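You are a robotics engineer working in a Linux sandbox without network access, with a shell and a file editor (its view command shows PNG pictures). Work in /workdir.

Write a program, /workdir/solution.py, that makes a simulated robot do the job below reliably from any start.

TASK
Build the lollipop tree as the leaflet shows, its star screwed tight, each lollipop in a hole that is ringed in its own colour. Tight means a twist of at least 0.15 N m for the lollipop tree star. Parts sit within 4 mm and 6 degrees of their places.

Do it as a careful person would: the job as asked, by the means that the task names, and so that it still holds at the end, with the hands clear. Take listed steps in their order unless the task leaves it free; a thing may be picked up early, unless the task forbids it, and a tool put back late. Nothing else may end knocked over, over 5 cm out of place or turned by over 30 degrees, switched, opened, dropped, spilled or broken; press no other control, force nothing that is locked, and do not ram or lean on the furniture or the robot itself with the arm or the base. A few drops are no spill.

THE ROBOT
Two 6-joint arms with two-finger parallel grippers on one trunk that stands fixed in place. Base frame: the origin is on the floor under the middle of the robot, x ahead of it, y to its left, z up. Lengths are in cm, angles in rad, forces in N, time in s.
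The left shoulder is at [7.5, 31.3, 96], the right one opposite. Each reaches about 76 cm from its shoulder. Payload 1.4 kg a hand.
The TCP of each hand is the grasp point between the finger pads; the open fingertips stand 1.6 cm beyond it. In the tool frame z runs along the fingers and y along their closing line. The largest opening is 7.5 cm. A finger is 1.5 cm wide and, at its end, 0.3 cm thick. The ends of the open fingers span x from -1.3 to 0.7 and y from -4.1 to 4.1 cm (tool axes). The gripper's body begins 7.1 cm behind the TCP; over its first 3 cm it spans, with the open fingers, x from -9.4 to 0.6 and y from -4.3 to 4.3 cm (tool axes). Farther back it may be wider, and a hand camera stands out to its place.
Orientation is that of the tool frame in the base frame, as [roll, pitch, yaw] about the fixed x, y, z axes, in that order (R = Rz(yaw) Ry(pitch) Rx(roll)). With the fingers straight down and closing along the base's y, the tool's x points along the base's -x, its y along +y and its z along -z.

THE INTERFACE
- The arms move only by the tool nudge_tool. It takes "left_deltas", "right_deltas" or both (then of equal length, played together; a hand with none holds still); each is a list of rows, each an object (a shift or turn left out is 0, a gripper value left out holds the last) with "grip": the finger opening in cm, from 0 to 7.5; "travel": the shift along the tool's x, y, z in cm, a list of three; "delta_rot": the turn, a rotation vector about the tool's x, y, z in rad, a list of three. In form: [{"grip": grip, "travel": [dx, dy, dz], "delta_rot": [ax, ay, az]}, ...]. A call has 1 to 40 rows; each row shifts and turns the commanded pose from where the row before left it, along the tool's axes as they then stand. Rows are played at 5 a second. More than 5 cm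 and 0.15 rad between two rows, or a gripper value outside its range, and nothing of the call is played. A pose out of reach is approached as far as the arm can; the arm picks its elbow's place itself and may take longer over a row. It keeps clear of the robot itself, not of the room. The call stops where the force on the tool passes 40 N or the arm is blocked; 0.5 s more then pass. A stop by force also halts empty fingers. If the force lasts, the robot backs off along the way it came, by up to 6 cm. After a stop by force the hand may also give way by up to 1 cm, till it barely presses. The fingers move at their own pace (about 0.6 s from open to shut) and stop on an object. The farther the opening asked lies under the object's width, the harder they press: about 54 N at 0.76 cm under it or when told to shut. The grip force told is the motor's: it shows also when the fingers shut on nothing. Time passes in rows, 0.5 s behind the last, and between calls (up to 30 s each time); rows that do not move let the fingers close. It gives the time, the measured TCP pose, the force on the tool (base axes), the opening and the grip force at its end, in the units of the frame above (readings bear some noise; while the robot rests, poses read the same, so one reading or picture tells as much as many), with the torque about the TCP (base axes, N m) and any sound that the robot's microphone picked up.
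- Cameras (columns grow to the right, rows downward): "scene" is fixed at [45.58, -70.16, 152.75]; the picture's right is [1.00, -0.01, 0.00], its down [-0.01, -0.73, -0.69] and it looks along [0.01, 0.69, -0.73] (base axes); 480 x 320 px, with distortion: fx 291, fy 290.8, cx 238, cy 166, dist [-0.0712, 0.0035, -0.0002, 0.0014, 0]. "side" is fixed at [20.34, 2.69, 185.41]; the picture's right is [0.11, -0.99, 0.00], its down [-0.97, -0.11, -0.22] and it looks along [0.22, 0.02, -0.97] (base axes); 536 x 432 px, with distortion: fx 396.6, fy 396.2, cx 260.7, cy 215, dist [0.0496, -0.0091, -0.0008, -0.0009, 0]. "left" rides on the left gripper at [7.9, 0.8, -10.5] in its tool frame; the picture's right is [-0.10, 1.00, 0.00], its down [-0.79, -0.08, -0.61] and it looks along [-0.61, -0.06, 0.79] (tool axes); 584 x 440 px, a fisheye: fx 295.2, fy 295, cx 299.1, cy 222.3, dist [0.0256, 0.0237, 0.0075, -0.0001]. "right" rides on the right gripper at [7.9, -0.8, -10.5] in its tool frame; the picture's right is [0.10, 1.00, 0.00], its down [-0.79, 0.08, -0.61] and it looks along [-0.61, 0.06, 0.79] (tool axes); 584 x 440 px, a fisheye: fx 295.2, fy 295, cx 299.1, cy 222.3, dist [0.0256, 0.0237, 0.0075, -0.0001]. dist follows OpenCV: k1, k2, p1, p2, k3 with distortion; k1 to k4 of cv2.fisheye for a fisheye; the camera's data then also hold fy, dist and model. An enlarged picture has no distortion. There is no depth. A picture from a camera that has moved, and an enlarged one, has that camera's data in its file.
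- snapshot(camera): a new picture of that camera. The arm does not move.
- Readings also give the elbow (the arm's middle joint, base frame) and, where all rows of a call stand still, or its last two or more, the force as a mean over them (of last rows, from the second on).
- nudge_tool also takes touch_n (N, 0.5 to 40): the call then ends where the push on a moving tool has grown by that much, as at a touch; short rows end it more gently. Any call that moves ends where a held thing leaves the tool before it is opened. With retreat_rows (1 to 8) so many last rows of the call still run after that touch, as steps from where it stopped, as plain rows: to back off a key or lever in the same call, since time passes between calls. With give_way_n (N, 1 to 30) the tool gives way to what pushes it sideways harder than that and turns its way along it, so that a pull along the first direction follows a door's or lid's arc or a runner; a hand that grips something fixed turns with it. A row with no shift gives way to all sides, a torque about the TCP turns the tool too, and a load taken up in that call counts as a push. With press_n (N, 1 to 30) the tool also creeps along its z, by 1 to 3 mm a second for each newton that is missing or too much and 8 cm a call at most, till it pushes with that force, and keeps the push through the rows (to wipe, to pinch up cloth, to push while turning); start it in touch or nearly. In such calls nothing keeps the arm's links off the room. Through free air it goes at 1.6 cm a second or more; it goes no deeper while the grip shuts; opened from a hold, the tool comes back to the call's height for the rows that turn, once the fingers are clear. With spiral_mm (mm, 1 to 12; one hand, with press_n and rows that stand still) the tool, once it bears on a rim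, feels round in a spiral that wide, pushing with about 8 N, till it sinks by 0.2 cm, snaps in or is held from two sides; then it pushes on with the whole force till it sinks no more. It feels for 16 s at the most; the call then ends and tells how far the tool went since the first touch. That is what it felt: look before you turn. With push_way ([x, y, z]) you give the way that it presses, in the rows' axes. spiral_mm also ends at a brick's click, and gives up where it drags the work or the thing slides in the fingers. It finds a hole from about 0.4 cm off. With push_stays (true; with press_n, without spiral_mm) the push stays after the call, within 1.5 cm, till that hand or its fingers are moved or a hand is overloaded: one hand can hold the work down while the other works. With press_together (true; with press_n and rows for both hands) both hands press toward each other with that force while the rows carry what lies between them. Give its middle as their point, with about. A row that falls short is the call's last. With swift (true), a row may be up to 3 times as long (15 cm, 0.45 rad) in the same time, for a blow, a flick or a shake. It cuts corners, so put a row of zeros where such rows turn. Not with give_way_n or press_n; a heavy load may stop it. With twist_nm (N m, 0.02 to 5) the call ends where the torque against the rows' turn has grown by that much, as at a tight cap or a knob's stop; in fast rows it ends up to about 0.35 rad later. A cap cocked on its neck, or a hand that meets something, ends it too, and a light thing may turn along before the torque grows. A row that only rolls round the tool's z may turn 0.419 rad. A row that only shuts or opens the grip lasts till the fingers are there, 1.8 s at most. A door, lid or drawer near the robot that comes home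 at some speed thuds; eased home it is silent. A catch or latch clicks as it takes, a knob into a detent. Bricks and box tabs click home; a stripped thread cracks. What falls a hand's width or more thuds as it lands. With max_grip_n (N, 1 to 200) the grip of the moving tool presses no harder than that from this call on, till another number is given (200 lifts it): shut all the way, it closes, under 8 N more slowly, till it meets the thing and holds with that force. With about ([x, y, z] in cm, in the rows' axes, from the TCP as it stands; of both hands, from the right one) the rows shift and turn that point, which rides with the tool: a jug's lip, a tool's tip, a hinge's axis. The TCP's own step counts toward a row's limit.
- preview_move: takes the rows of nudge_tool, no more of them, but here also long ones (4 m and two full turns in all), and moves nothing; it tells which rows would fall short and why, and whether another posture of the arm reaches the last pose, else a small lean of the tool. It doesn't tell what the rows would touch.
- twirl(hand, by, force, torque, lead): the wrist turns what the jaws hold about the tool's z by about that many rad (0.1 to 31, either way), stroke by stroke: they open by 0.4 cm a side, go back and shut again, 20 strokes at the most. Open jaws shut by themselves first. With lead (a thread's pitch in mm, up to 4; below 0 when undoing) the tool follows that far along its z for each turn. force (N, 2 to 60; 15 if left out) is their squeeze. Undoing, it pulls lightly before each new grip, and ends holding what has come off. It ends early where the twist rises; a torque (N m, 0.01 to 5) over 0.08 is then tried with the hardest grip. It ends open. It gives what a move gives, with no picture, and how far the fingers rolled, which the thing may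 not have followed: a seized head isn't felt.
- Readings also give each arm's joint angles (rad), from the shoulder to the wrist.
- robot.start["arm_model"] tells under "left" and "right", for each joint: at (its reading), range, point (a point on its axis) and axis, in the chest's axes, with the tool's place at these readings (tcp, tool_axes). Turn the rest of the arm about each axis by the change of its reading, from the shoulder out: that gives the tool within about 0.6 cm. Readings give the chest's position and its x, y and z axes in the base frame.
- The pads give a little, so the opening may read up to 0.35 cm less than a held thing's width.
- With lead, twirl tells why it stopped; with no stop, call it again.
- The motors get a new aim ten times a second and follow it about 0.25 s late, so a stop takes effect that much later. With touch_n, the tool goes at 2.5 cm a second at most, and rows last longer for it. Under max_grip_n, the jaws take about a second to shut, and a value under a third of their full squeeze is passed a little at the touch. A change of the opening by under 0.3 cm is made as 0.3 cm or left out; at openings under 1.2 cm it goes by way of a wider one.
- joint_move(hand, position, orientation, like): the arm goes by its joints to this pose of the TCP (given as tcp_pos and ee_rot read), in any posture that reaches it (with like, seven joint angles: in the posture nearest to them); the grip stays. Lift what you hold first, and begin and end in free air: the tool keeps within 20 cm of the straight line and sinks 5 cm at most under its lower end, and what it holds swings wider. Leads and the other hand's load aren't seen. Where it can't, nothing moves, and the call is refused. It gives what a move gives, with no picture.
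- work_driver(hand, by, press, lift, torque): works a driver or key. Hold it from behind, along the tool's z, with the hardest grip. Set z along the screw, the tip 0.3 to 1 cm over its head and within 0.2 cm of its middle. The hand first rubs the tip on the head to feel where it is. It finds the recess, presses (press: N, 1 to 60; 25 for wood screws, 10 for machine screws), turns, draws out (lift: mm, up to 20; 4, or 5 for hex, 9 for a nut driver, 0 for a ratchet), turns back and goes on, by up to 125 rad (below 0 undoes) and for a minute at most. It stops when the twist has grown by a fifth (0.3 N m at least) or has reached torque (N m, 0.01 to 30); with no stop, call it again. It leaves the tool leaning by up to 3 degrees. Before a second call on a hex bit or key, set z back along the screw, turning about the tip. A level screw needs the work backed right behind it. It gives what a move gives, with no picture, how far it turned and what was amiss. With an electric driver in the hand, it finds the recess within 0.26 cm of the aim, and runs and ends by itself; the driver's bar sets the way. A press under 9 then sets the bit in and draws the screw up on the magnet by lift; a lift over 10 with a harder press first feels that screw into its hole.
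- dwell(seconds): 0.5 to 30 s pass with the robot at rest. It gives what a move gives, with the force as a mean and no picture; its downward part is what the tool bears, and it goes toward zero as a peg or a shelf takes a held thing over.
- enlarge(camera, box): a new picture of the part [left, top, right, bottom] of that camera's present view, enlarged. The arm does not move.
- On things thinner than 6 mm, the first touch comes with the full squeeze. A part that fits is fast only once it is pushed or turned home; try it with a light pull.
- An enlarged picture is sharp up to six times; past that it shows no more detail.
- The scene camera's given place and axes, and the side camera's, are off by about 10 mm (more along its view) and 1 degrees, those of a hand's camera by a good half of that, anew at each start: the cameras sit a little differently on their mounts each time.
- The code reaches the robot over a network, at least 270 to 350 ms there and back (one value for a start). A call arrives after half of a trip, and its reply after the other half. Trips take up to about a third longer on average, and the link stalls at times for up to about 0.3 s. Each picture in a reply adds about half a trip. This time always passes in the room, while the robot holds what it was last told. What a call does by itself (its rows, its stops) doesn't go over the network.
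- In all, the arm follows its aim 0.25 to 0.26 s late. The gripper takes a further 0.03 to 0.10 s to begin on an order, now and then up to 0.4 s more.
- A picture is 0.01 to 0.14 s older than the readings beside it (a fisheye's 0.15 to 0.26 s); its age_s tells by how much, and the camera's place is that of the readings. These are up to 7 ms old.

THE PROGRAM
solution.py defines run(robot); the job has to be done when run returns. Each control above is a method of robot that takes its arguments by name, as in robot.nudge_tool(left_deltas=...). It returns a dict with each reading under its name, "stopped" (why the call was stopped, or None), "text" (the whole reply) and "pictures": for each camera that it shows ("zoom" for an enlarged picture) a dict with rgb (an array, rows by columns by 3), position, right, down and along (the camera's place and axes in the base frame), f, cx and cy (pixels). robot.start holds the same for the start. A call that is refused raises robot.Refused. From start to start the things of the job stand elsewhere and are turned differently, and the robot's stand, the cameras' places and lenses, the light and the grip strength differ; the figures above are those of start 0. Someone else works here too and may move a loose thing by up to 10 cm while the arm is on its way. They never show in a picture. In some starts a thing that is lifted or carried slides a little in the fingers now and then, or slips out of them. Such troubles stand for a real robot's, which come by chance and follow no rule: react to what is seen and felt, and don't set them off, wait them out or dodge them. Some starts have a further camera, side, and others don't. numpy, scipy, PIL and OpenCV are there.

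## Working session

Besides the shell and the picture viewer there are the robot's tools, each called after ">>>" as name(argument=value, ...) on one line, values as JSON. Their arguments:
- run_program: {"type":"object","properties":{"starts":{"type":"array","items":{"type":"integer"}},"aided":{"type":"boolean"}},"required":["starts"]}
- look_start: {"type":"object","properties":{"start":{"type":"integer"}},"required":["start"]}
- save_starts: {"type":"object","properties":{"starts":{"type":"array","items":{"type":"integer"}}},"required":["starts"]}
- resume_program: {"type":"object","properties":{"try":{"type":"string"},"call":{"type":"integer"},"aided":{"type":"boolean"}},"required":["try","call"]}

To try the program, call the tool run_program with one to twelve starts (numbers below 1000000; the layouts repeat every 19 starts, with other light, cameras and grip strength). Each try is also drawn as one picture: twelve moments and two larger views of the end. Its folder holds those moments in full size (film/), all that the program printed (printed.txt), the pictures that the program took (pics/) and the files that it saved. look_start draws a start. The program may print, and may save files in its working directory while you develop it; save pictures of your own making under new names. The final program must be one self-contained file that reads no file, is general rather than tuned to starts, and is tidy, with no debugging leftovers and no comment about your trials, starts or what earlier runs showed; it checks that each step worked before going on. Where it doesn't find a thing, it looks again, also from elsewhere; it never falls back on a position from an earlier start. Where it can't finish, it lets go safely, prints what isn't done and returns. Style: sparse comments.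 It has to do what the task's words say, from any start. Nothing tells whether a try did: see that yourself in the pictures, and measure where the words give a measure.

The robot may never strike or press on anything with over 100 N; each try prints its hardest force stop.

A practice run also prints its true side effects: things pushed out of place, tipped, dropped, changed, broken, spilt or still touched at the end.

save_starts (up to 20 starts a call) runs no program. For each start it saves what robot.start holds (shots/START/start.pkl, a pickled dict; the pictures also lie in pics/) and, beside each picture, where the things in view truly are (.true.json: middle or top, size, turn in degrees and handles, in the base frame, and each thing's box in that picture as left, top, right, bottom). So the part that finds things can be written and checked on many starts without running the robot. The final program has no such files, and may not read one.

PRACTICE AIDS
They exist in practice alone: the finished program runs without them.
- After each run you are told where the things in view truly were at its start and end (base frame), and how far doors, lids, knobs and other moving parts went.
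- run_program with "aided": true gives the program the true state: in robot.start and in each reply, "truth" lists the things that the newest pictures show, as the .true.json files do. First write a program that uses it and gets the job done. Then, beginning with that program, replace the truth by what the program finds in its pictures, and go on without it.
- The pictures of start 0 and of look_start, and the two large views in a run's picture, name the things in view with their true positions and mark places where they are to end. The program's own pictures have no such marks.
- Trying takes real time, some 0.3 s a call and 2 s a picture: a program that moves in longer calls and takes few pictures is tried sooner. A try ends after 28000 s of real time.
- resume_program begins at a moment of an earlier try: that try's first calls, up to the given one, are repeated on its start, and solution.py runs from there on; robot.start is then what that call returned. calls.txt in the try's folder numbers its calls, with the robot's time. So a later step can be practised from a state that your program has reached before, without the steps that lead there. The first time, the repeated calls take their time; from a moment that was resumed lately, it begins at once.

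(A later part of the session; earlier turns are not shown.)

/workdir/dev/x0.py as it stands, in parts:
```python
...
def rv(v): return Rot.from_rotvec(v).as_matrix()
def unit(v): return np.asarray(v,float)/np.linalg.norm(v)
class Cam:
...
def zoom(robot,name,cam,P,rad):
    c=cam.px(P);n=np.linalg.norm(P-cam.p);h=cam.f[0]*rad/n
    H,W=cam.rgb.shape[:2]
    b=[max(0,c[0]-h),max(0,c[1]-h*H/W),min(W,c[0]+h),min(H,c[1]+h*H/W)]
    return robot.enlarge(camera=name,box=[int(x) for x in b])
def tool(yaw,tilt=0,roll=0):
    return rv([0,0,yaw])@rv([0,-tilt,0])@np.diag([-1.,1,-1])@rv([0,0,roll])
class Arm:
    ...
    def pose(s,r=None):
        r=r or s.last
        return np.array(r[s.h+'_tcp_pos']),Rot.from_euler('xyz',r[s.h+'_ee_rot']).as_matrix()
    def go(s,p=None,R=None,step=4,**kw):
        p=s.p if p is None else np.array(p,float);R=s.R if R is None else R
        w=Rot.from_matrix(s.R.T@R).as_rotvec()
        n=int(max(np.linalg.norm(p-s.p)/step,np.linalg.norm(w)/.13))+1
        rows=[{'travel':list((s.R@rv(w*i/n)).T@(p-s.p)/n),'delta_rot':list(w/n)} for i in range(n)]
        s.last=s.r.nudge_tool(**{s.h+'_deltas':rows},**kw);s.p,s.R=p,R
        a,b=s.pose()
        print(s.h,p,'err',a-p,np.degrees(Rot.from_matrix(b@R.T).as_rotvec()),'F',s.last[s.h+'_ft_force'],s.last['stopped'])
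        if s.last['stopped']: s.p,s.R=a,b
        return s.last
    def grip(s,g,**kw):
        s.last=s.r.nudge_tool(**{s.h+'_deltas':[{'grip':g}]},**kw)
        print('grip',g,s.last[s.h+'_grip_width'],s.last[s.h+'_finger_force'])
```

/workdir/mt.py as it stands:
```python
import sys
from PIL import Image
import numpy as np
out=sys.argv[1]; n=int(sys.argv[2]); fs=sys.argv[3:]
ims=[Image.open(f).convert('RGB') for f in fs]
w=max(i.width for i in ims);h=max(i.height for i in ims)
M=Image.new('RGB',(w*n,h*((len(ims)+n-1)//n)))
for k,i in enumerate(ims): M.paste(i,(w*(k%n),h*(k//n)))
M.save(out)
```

View /workdir/a.png

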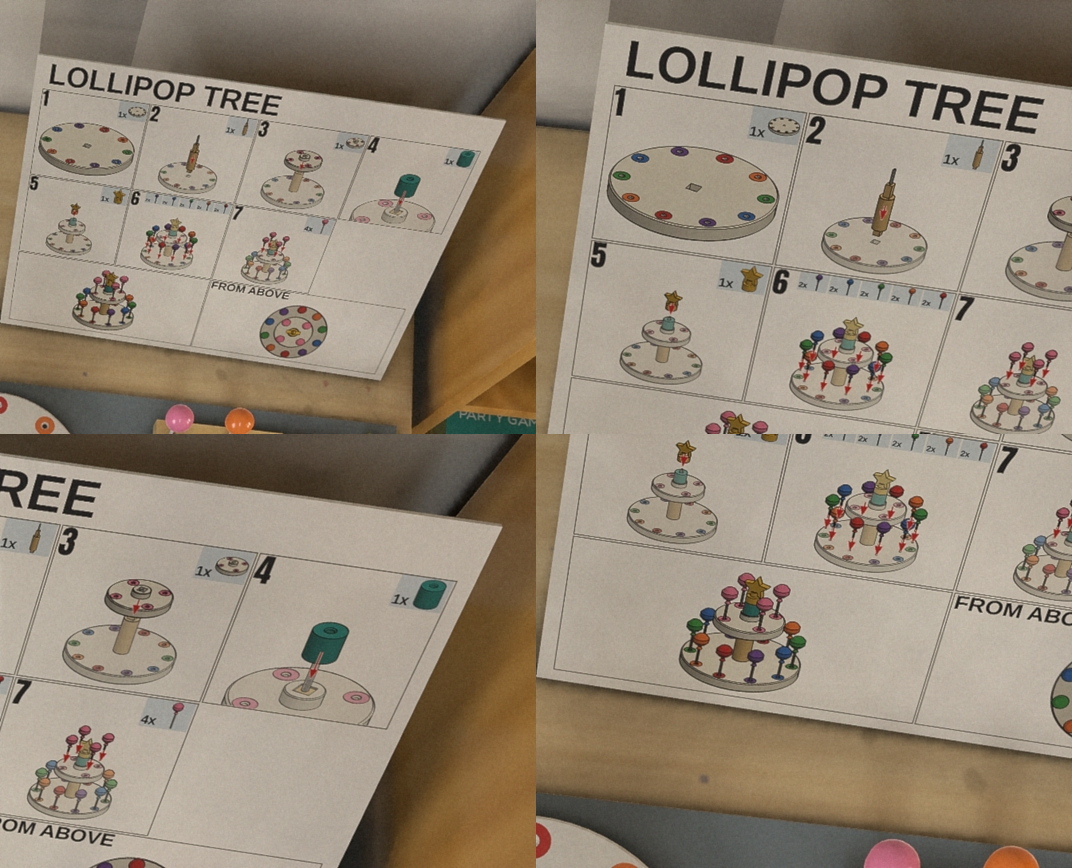

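View /workdir/b.png

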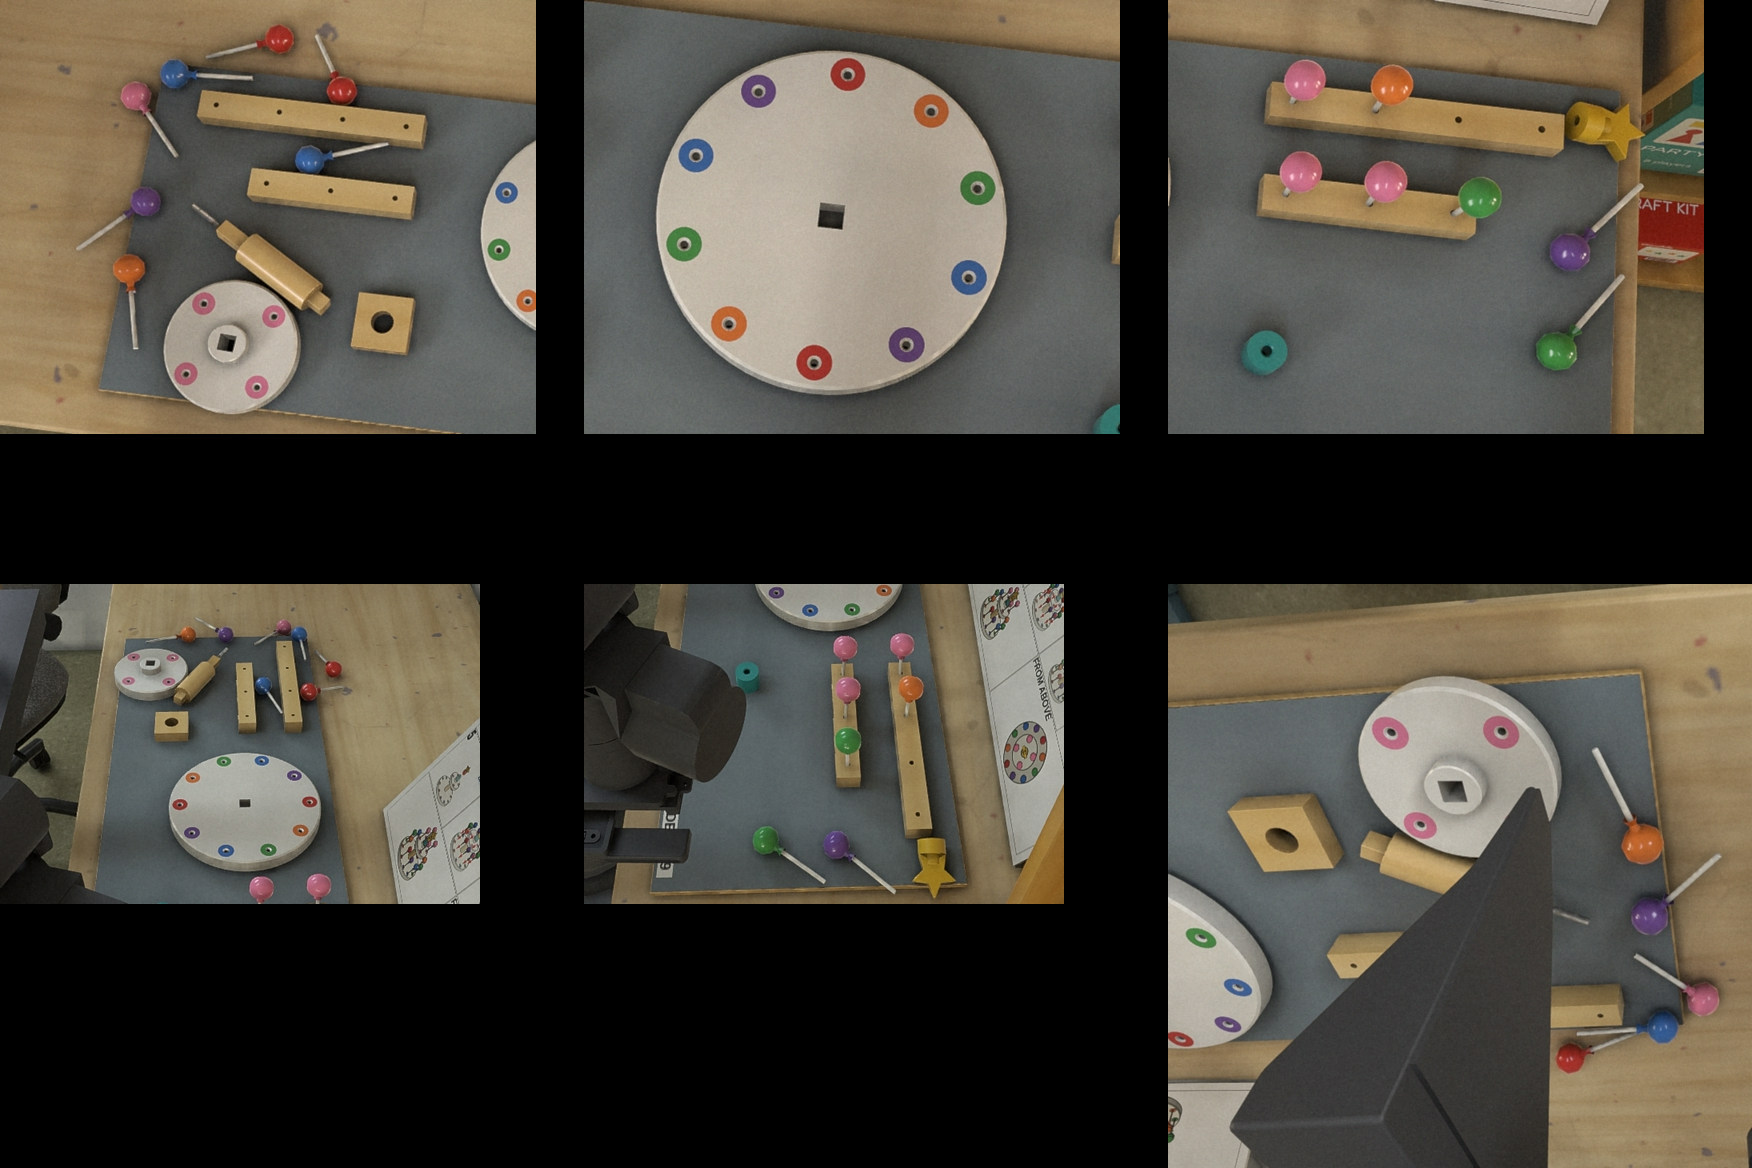

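```bash
cd /workdir; A=""; B=""; for s in 1 2 3 6 7 8 10 11 15 16 17 18; do f=($(ls runs/004_start$s/pics/*zoom.png)); A="$A ${f[0]}"; B="$B ${f[1]}"; done; rm a.png b.png; python3 mt.py a.png 4 $A; python3 mt.py b.png 4 $B
```

```text
(no output)
```

View /workdir/a.png

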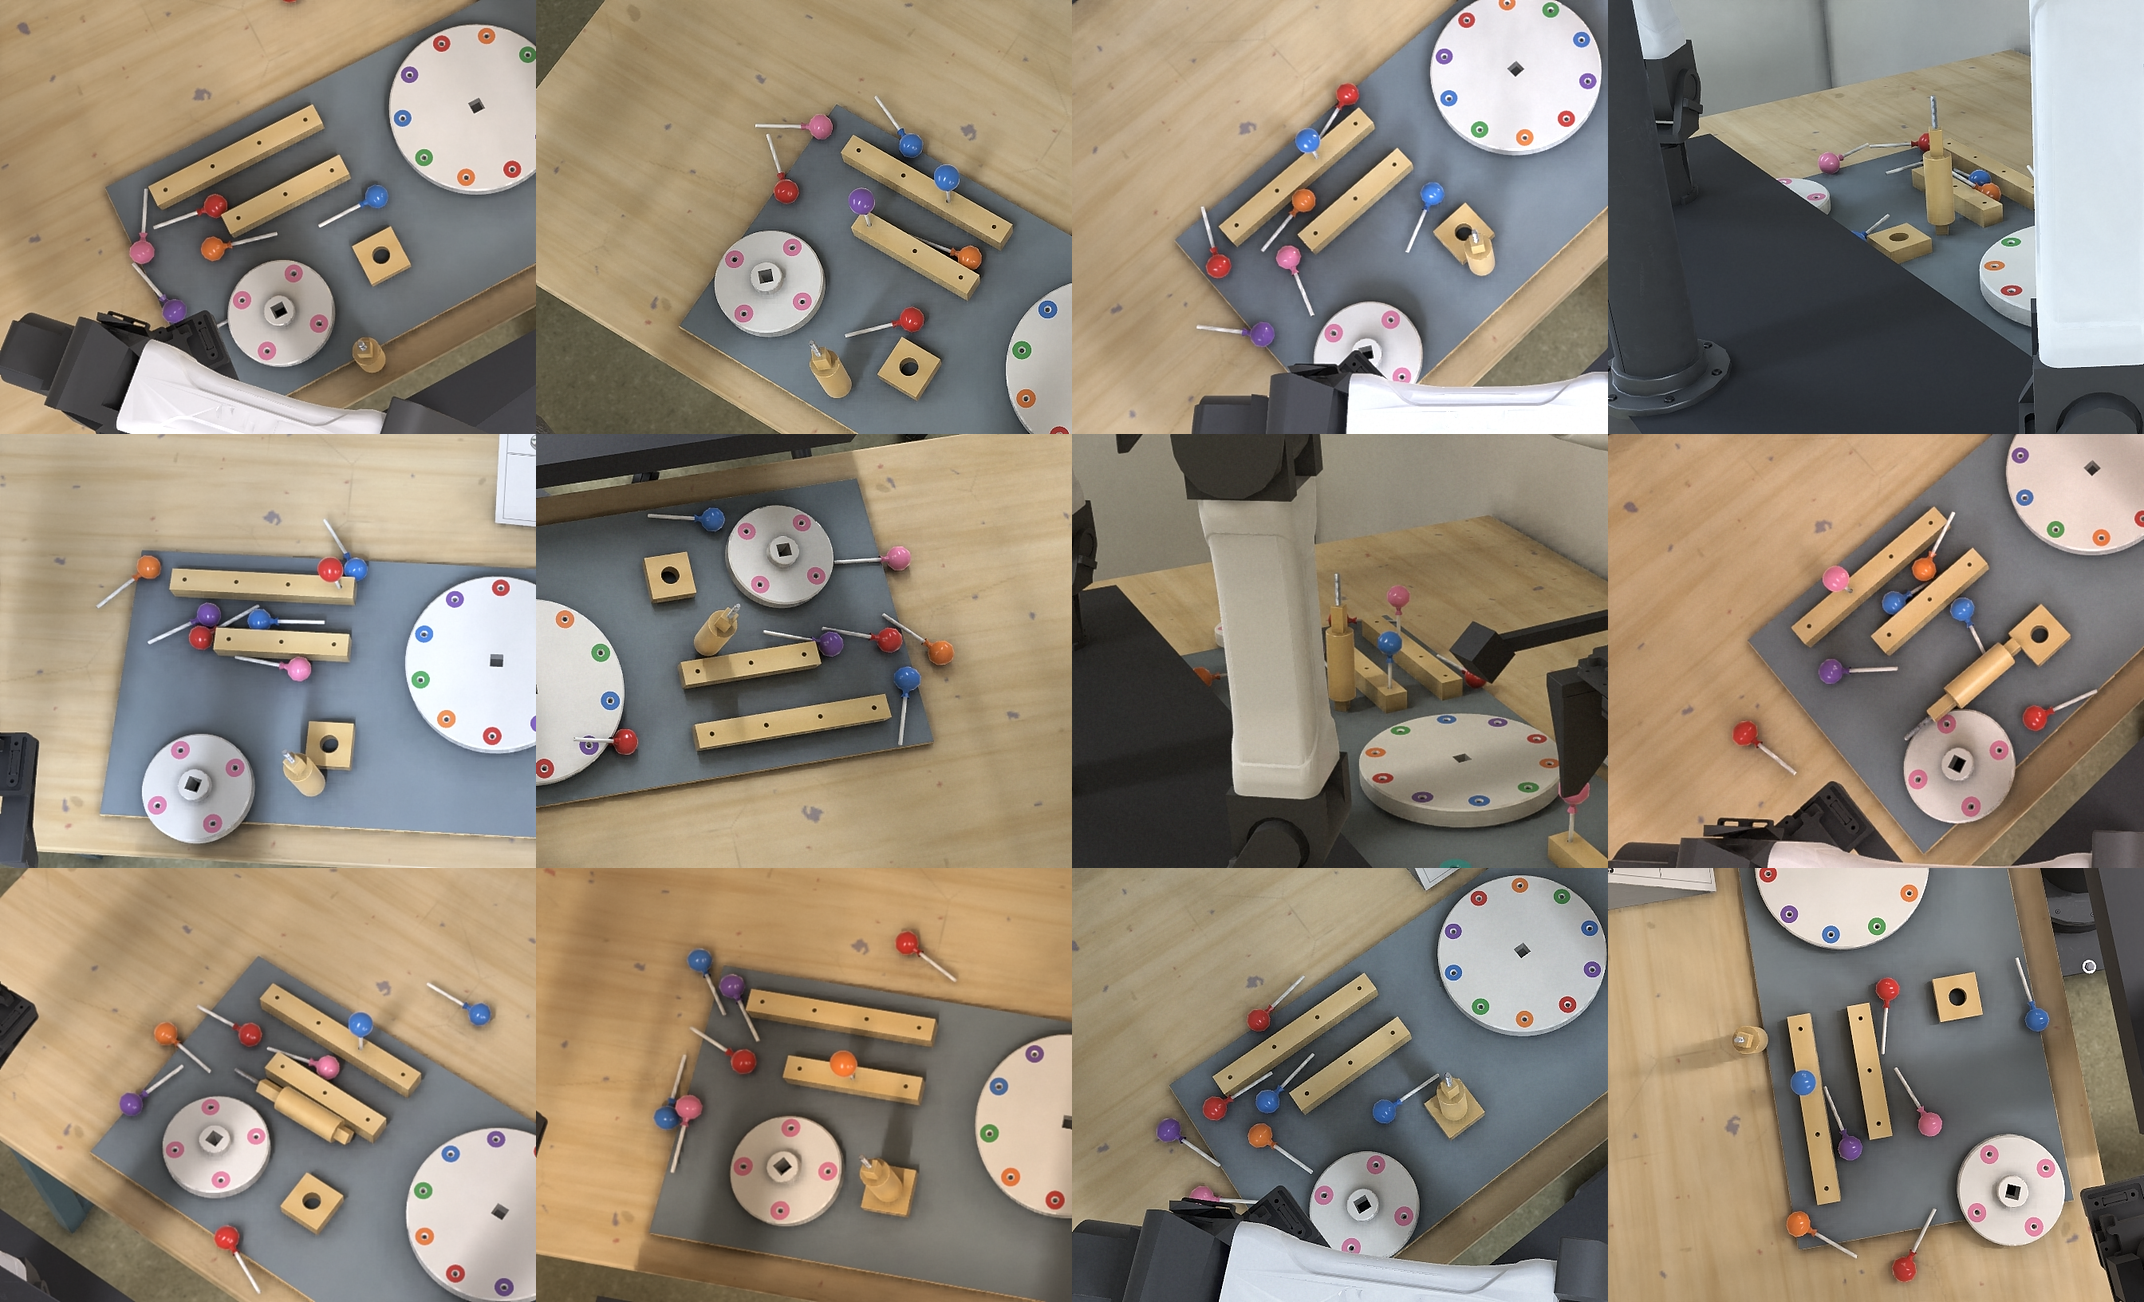

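View /workdir/b.png

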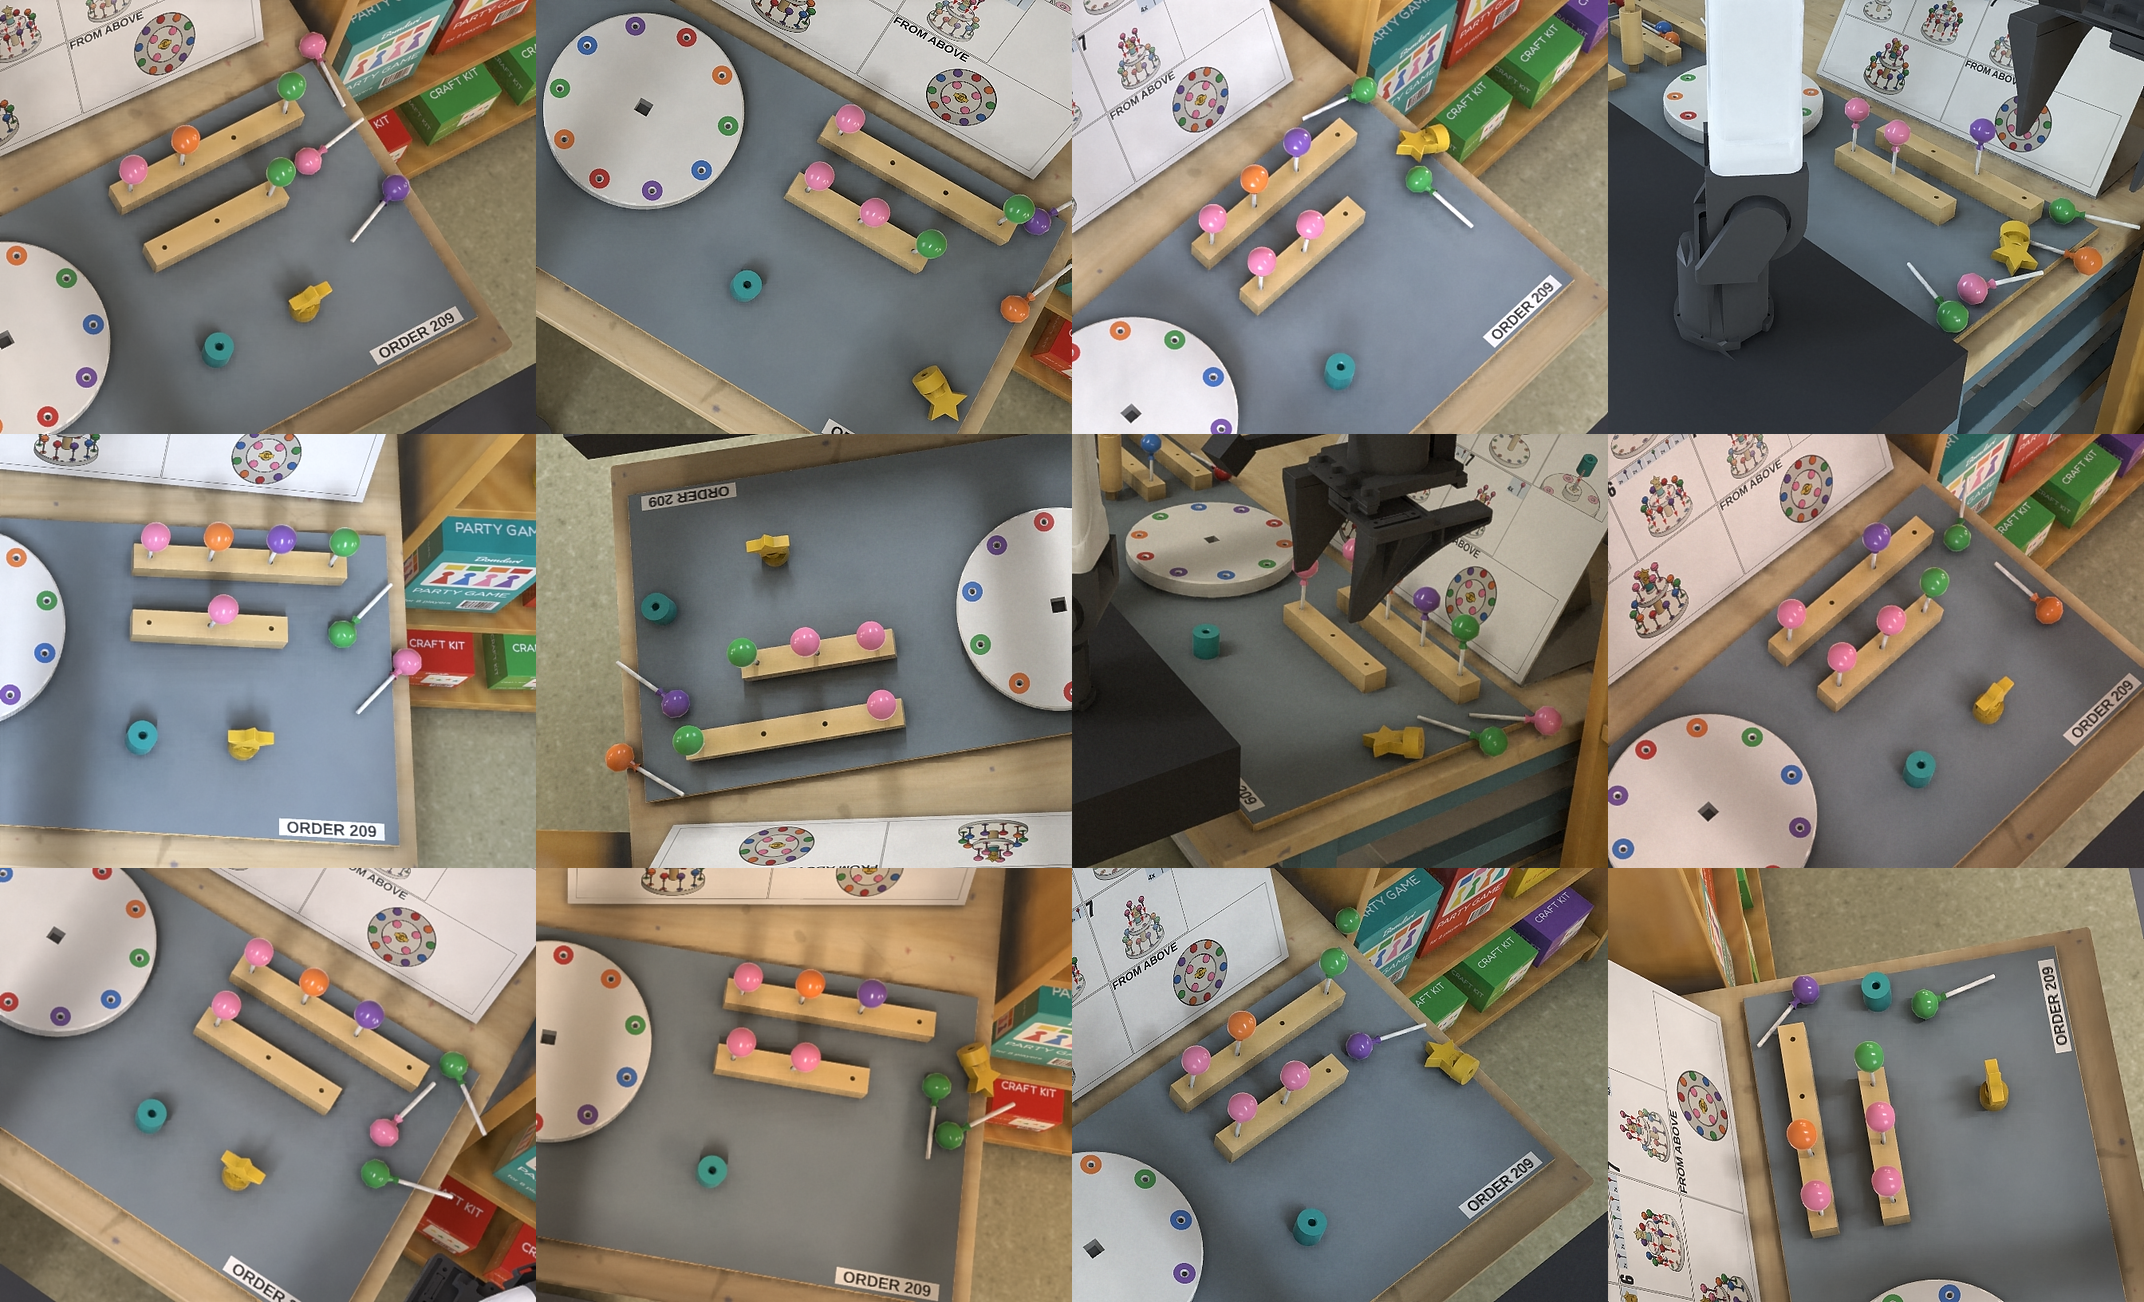

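```bash
cd /workdir; cat >> dev/x0.py <<'E'
LO=np.array([-2.5,-1.53,.04,-1.53,-1.53,-2.05]);HI=np.array([2.5,2.05,3.05,1.53,1.53,2.05])
FA=np.hypot(24.5,6);FB=np.arctan2(6,24.5)
def ik(h,p,R):
    sy=30 if h=='left' else -30
    W=p-16.63*R[:,2]-4.4*R[:,0]-[6,sy,96]
    a1=np.arctan2(W[1],W[0]);Q=rv([0,0,-a1])@R;z=Q[:,2]
    a5=np.arcsin(z[1]);pit=np.arctan2(-z[2],z[0])
    M=(rv([0,pit,0])@rv([0,0,a5])@np.array([[0,0,1],[0,1,0],[-1,0,0.]])).T@Q
    a6=np.arctan2(M[1,0],M[0,0])
    r=np.hypot(W[0],W[1])-2-7.4*np.cos(pit);hh=W[2]+7.4*np.sin(pit);d=np.hypot(r,hh)
    c=(26.4**2+d*d-FA*FA)/(2*26.4*d)
    if abs(c)>1: return None
    a2=np.arctan2(r,hh)-np.arccos(c)
    f=np.arctan2(-(hh-26.4*np.cos(a2)),r-26.4*np.sin(a2))+FB
    return np.array([a1,a2,f-a2+np.pi/2,pit-f,a5,a6])
def fkc(h,q):
    sy=30 if h=='left' else -30
    A=rv([0,0,q[0]]);p=np.array([6,sy,96.])+A@[2,0,0]
    A=A@rv([0,q[1],0]);p=p+A@[0,0,26.4]
    A=A@rv([0,q[2]-np.pi/2,0]);p=p+A@[24.5,0,6]
    A=A@rv([0,q[3],0]);p=p+A@[7.4,0,0]
    A=A@rv([0,0,q[4]])@np.array([[0,0,1],[0,1,0],[-1,0,0.]])@rv([0,0,q[5]])
    return p+A@[4.4,0,16.63],A
def ok(q,m=.03): return q is not None and (q>LO+m).all() and (q<HI-m).all()
def jgo(s,p,R,**kw):
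    q0=ik(s.h,s.p,s.R);q1=ik(s.h,np.array(p,float),R)
    assert ok(q1,0),q1
    n=1
    while True:
        P=[fkc(s.h,q0+(q1-q0)*i/n) for i in range(n+1)]
        rows=[{'travel':list(a[1].T@(b[0]-a[0])),'delta_rot':list(Rot.from_matrix(a[1].T@b[1]).as_rotvec())} for a,b in zip(P,P[1:])]
        if max(max(np.linalg.norm(r['travel'])/4.5,np.linalg.norm(r['delta_rot'])/.14) for r in rows)<1: break
        n+=1
    for i in range(0,n,40): s.last=s.r.nudge_tool(**{s.h+'_deltas':rows[i:i+40]},**kw)
    s.p,s.R=np.array(p,float),R
    a,b=s.pose()
    LOG(s.h,s.p,'err',a-p,np.degrees(Rot.from_matrix(b@R.T).as_rotvec()),'F',s.last[s.h+'_ft_force'],s.last['stopped'])
    if s.last['stopped']: s.p,s.R=a,b
Arm.jgo=jgo
def LOG(*a):
    with open('log.txt','a') as f: print(*a,file=f)
E
sed -i 's/        print(s.h,p,/        LOG(s.h,p,/; s/        print(.grip.,/        LOG("grip",/' dev/x0.py
cat dev/x0.py > t.py; cat >> t.py <<'E'
d=pickle.load(open('shots/0/start.pkl','rb'))
for h in('left','right'):
    p=np.array(d[h+'_tcp_pos']);R=Rot.from_euler('xyz',d[h+'_ee_rot']).as_matrix()
    q=ik(h,p,R);print(q,d[h+'_joint angles'],fkc(h,q)[0]-p)
E
python3 t.py
cat dev/x0.py > solution.py; cat >> solution.py <<'E'
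def run(robot):
    A={h:Arm(robot,h) for h in('left','right')}
    A['left'].jgo([20,48,102],tool(0));A['right'].jgo([22,-46,101],tool(0))
    B=np.array([43,0,76.5]) if robot.start['pictures']['scene']['position'][1]<0 else np.array([43,5,76.5])
    rng=np.random.default_rng(0);D=[]
    for c in('scene','side'):
        D.append((c,None,zoom(robot,c,Cam(robot.start['pictures'][c]),B,17)['pictures']['zoom']))
    for h in A:
        a=A[h];n=0;p0,R0=a.p,a.R
        a.grip(7.5)
        while n<16:
            R=tool(rng.uniform(-2,2),rng.uniform(-.6,.5),0)@rv([rng.uniform(-.5,.5),0,0])
            ray=R@unit([-rng.uniform(.1,.5),rng.uniform(-.1,.1),1])
            c=B-ray*rng.uniform(26,40);p=c-R@[7.9,0,-10.5]
            q=ik(h,p,R)
            if not ok(q,.1) or p[2]<96 or p[2]>112 or c[2]<100 or p[0]>52 or p[0]<24 or abs(p[1])>25 or (p+R@[-9.4,0,-7])[2]<97: continue
            n+=1;a.jgo(p,R)
            r=robot.dwell(seconds=.5)
            s=robot.snapshot(camera=h)['pictures'][h]
            z=zoom(robot,h,Cam(s),B,15)['pictures']['zoom']
            D.append((h,{k:v for k,v in r.items() if k not in('pictures','text')},z,s))
        a.jgo(p0,R0)
    pickle.dump(D,open('D.pkl','wb'))
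E
```

```text
[0.73 0.06 1.69 1.38 0.01 0.73] [-0.726, 0.065, 0.0, 1.689, 1.381, 1.581, -0.726] [-0. -0.  0.]
[-0.43  0.09  1.77  1.27 -0.01 -0.43] [-0.435, 0.093, 0.0, 1.768, 1.274, 1.581, -0.431] [ 0. -0. -0.]
```

>>> run_program(starts=[16,17])

```text
start 16: the program ran to its end; ended at 187 s after 136 calls; force stops 0; side effects: none; picture: runs/005_start16/film.png
truly, at the start (base frame, cm): lollipop tree trunk middle [33.0, 20.0, 83.0], turned -90.0 degrees; lollipop tree upper tier middle [33.2, 31.4, 76.4], turned -38.0 degrees; lollipop tree bead middle [33.0, -16.0, 76.2], turned -90.0 degrees; red ball lollipop middle [45.7, 42.0, 76.2], turned -23.0 degrees; orange ball lollipop middle [51.6, -22.4, 79.3], turned -90.0 degrees; green ball lollipop middle [42.3, -37.0, 76.2], turned 88.0 degrees; blue ball lollipop middle [53.4, 45.7, 75.3], turned 127.0 degrees; purple ball lollipop middle [51.6, -28.4, 79.3], turned -90.0 degrees; red ball lollipop middle [60.6, 21.8, 75.3], turned -29.0 degrees; orange ball lollipop middle [44.4, 26.4, 79.3], turned -90.0 degrees; green ball lollipop middle [42.4, -41.3, 76.2], turned -145.0 degrees; blue ball lollipop middle [40.0, 46.2, 75.3], turned -90.0 degrees; purple ball lollipop middle [50.6, 40.8, 76.2], turned 127.0 degrees; pink ball lollipop middle [44.6, -16.5, 79.3], turned -90.0 degrees; pink ball lollipop middle [35.2, 43.7, 76.2], turned 91.0 degrees; pink ball lollipop middle [51.4, -16.4, 79.3], turned -90.0 degrees
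truly, at the end (base frame, cm): lollipop tree trunk middle [33.0, 20.0, 83.0], turned -90.0 degrees; lollipop tree upper tier middle [33.2, 31.4, 76.4], turned -38.0 degrees; lollipop tree bead middle [33.0, -16.0, 76.2], turned -90.0 degrees; red ball lollipop middle [45.7, 42.0, 76.2], turned -23.0 degrees; orange ball lollipop middle [51.6, -22.4, 79.3], turned -90.0 degrees; green ball lollipop middle [42.3, -37.0, 76.2], turned 88.0 degrees; blue ball lollipop middle [53.4, 45.7, 75.3], turned 127.0 degrees; purple ball lollipop middle [51.6, -28.4, 79.3], turned -90.0 degrees; red ball lollipop middle [60.6, 21.8, 75.3], turned -29.0 degrees; orange ball lollipop middle [44.4, 26.4, 79.3], turned -90.0 degrees; green ball lollipop middle [42.4, -41.3, 76.2], turned -145.0 degrees; blue ball lollipop middle [40.0, 46.2, 75.3], turned -90.0 degrees; purple ball lollipop middle [50.6, 40.8, 76.2], turned 127.0 degrees; pink ball lollipop middle [44.6, -16.5, 79.3], turned -90.0 degrees; pink ball lollipop middle [35.2, 43.7, 76.2], turned 91.0 degrees; pink ball lollipop middle [51.4, -16.4, 79.3], turned -90.0 degrees

start 17: the program ran to its end; ended at 185 s after 136 calls; force stops 0; side effects: none; picture: runs/005_start17/film.png
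truly, at the start (base frame, cm): lollipop tree trunk middle [33.0, 25.0, 83.0], turned -90.0 degrees; lollipop tree upper tier middle [30.2, 39.4, 76.4], turned -97.0 degrees; lollipop tree bead middle [33.0, -11.0, 76.2], turned -90.0 degrees; red ball lollipop middle [49.6, 43.8, 76.2], turned 177.0 degrees; orange ball lollipop middle [51.6, -17.4, 79.3], turned -90.0 degrees; green ball lollipop middle [59.3, -38.3, 72.5], turned -27.0 degrees; blue ball lollipop middle [37.5, 28.5, 76.2], turned 178.0 degrees; purple ball lollipop middle [44.1, -31.4, 76.2], turned 163.0 degrees; red ball lollipop middle [56.4, 34.2, 76.2], turned -169.0 degrees; orange ball lollipop middle [41.0, 43.4, 76.2], turned 109.0 degrees; green ball lollipop middle [51.6, -29.4, 79.3], turned -90.0 degrees; blue ball lollipop middle [47.4, 38.6, 76.2], turned -168.0 degrees; purple ball lollipop middle [48.2, 51.5, 75.3], turned 110.0 degrees; pink ball lollipop middle [44.6, -11.5, 79.3], turned -90.0 degrees; pink ball lollipop middle [40.1, 51.1, 75.3], turned 139.0 degrees; pink ball lollipop middle [51.4, -11.4, 79.3], turned -90.0 degrees
truly, at the end (base frame, cm): lollipop tree trunk middle [33.0, 25.0, 83.0], turned -90.0 degrees; lollipop tree upper tier middle [30.2, 39.4, 76.4], turned -97.0 degrees; lollipop tree bead middle [33.0, -11.0, 76.2], turned -90.0 degrees; red ball lollipop middle [49.6, 43.8, 76.2], turned 177.0 degrees; orange ball lollipop middle [51.6, -17.4, 79.3], turned -90.0 degrees; green ball lollipop middle [59.3, -38.3, 72.5], turned -27.0 degrees; blue ball lollipop middle [37.5, 28.5, 76.2], turned 178.0 degrees; purple ball lollipop middle [44.1, -31.4, 76.2], turned 163.0 degrees; red ball lollipop middle [56.4, 34.2, 76.2], turned -169.0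 degrees; orange ball lollipop middle [41.0, 43.4, 76.2], turned 109.0 degrees; green ball lollipop middle [51.6, -29.4, 79.3], turned -90.0 degrees; blue ball lollipop middle [47.4, 38.6, 76.2], turned -168.0 degrees; purple ball lollipop middle [48.2, 51.5, 75.3], turned 110.0 degrees; pink ball lollipop middle [44.6, -11.5, 79.3], turned -90.0 degrees; pink ball lollipop middle [40.1, 51.1, 75.3], turned 139.0 degrees; pink ball lollipop middle [51.4, -11.4, 79.3], turned -90.0 degrees
```

```bash
cd /workdir; ls runs/005_start16; cat runs/005_start16/log.txt | cut -c1-130 | head -22; python3 - <<'E'
import pickle,numpy as np,cv2
from PIL import Image
D=pickle.load(open('runs/005_start16/D.pkl','rb'))
ims=[cv2.resize(d[2]['rgb'],(292,292),interpolation=cv2.INTER_AREA) for d in D[:20]]
Image.fromarray(np.vstack([np.hstack(ims[i*5:i*5+5]) for i in range(4)])).save('a.png')
E
```

```text
D.pkl
calls.txt
film
film.png
log.txt
pics
printed.txt
solution.py
left [ 20.  48. 102.] err [ 0.05  0.08 -0.23] [0.61 0.   0.09] F [3.7, 1.9, 3.0] None
right [ 22. -46. 101.] err [-0.14  0.02 -0.19] [-0.21  0.17 -0.21] F [2.0, 0.9, 0.4] None
grip 7.5 7.5 0.0
left [35.32  6.21 96.54] err [0.02 0.25 0.02] [ 0.13 -0.06  0.16] F [-7.4, 1.2, -2.5] None
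left [ 35.13   7.16 102.62] err [ 0.02  0.01 -0.3 ] [0.04 0.26 0.15] F [-0.6, 1.2, -3.4] None
left [ 28.73   2.51 100.66] err [0.12 0.12 0.09] [-0.07  0.08 -0.11] F [-2.2, 3.4, -2.6] None
left [35.47  2.96 98.69] err [ 0.03  0.14 -0.02] [-0.17  0.12  0.1 ] F [-2.3, 6.0, -2.9] None
left [31.57  9.41 98.7 ] err [ 0.07  0.02 -0.02] [ 0.37  0.16 -0.1 ] F [1.0, -0.5, -0.3] None
left [41.23 11.43 99.59] err [-0.12  0.08 -0.06] [ 0.12 -0.41 -0.01] F [-3.1, 0.4, -3.1] None
left [ 35.78   8.98 101.23] err [ 0.05  0.   -0.09] [-0.07  0.19  0.02] F [4.1, -5.0, 3.4] None
left [38.91 12.39 97.7 ] err [ 0.   -0.03 -0.13] [ 0.38  0.22 -0.22] F [2.8, -0.3, 1.1] None
left [35.52 -3.22 97.37] err [0.02 0.02 0.08] [-0.01  0.03 -0.1 ] F [-4.6, 6.8, -4.5] None
left [36.22 11.11 99.83] err [ 0.08  0.02 -0.06] [0.02 0.16 0.01] F [-0.2, -0.1, -0.5] None
left [ 34.68   7.6  100.84] err [ 0.02 -0.03  0.14] [ 0.39 -0.29 -0.12] F [1.7, -0.3, 1.2] None
left [39.75  2.23 99.31] err [0.05 0.11 0.08] [-0.25 -0.18  0.15] F [7.3, -5.1, 4.1] None
left [30.19  0.34 98.3 ] err [-0.03 -0.1  -0.17] [-0.22  0.17  0.02] F [0.9, -5.1, 1.2] None
left [39.26  4.79 97.25] err [0.11 0.23 0.08] [ 0.24 -0.29 -0.21] F [-7.2, 2.5, -4.3] None
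left [ 39.39   2.8  101.18] err [0.09 0.11 0.14] [-0.34 -0.13  0.05] F [-3.1, 2.7, -2.3] None
left [31.38  5.84 97.51] err [ 0.04 -0.02 -0.21] [-0.14  0.13 -0.1 ] F [1.3, -0.5, 2.3] None
left [ 20.  48. 102.] err [ 0.12  0.11 -0.06] [-0.21  0.11  0.21] F [-3.3, -4.4, -3.5] None
grip 7.5 7.5 0.0
right [ 40.55 -11.12  96.28] err [-0.04  0.04  0.1 ] [-0.16 -0.05 -0.21] F [1.1, 0.1, 0.6] None
```

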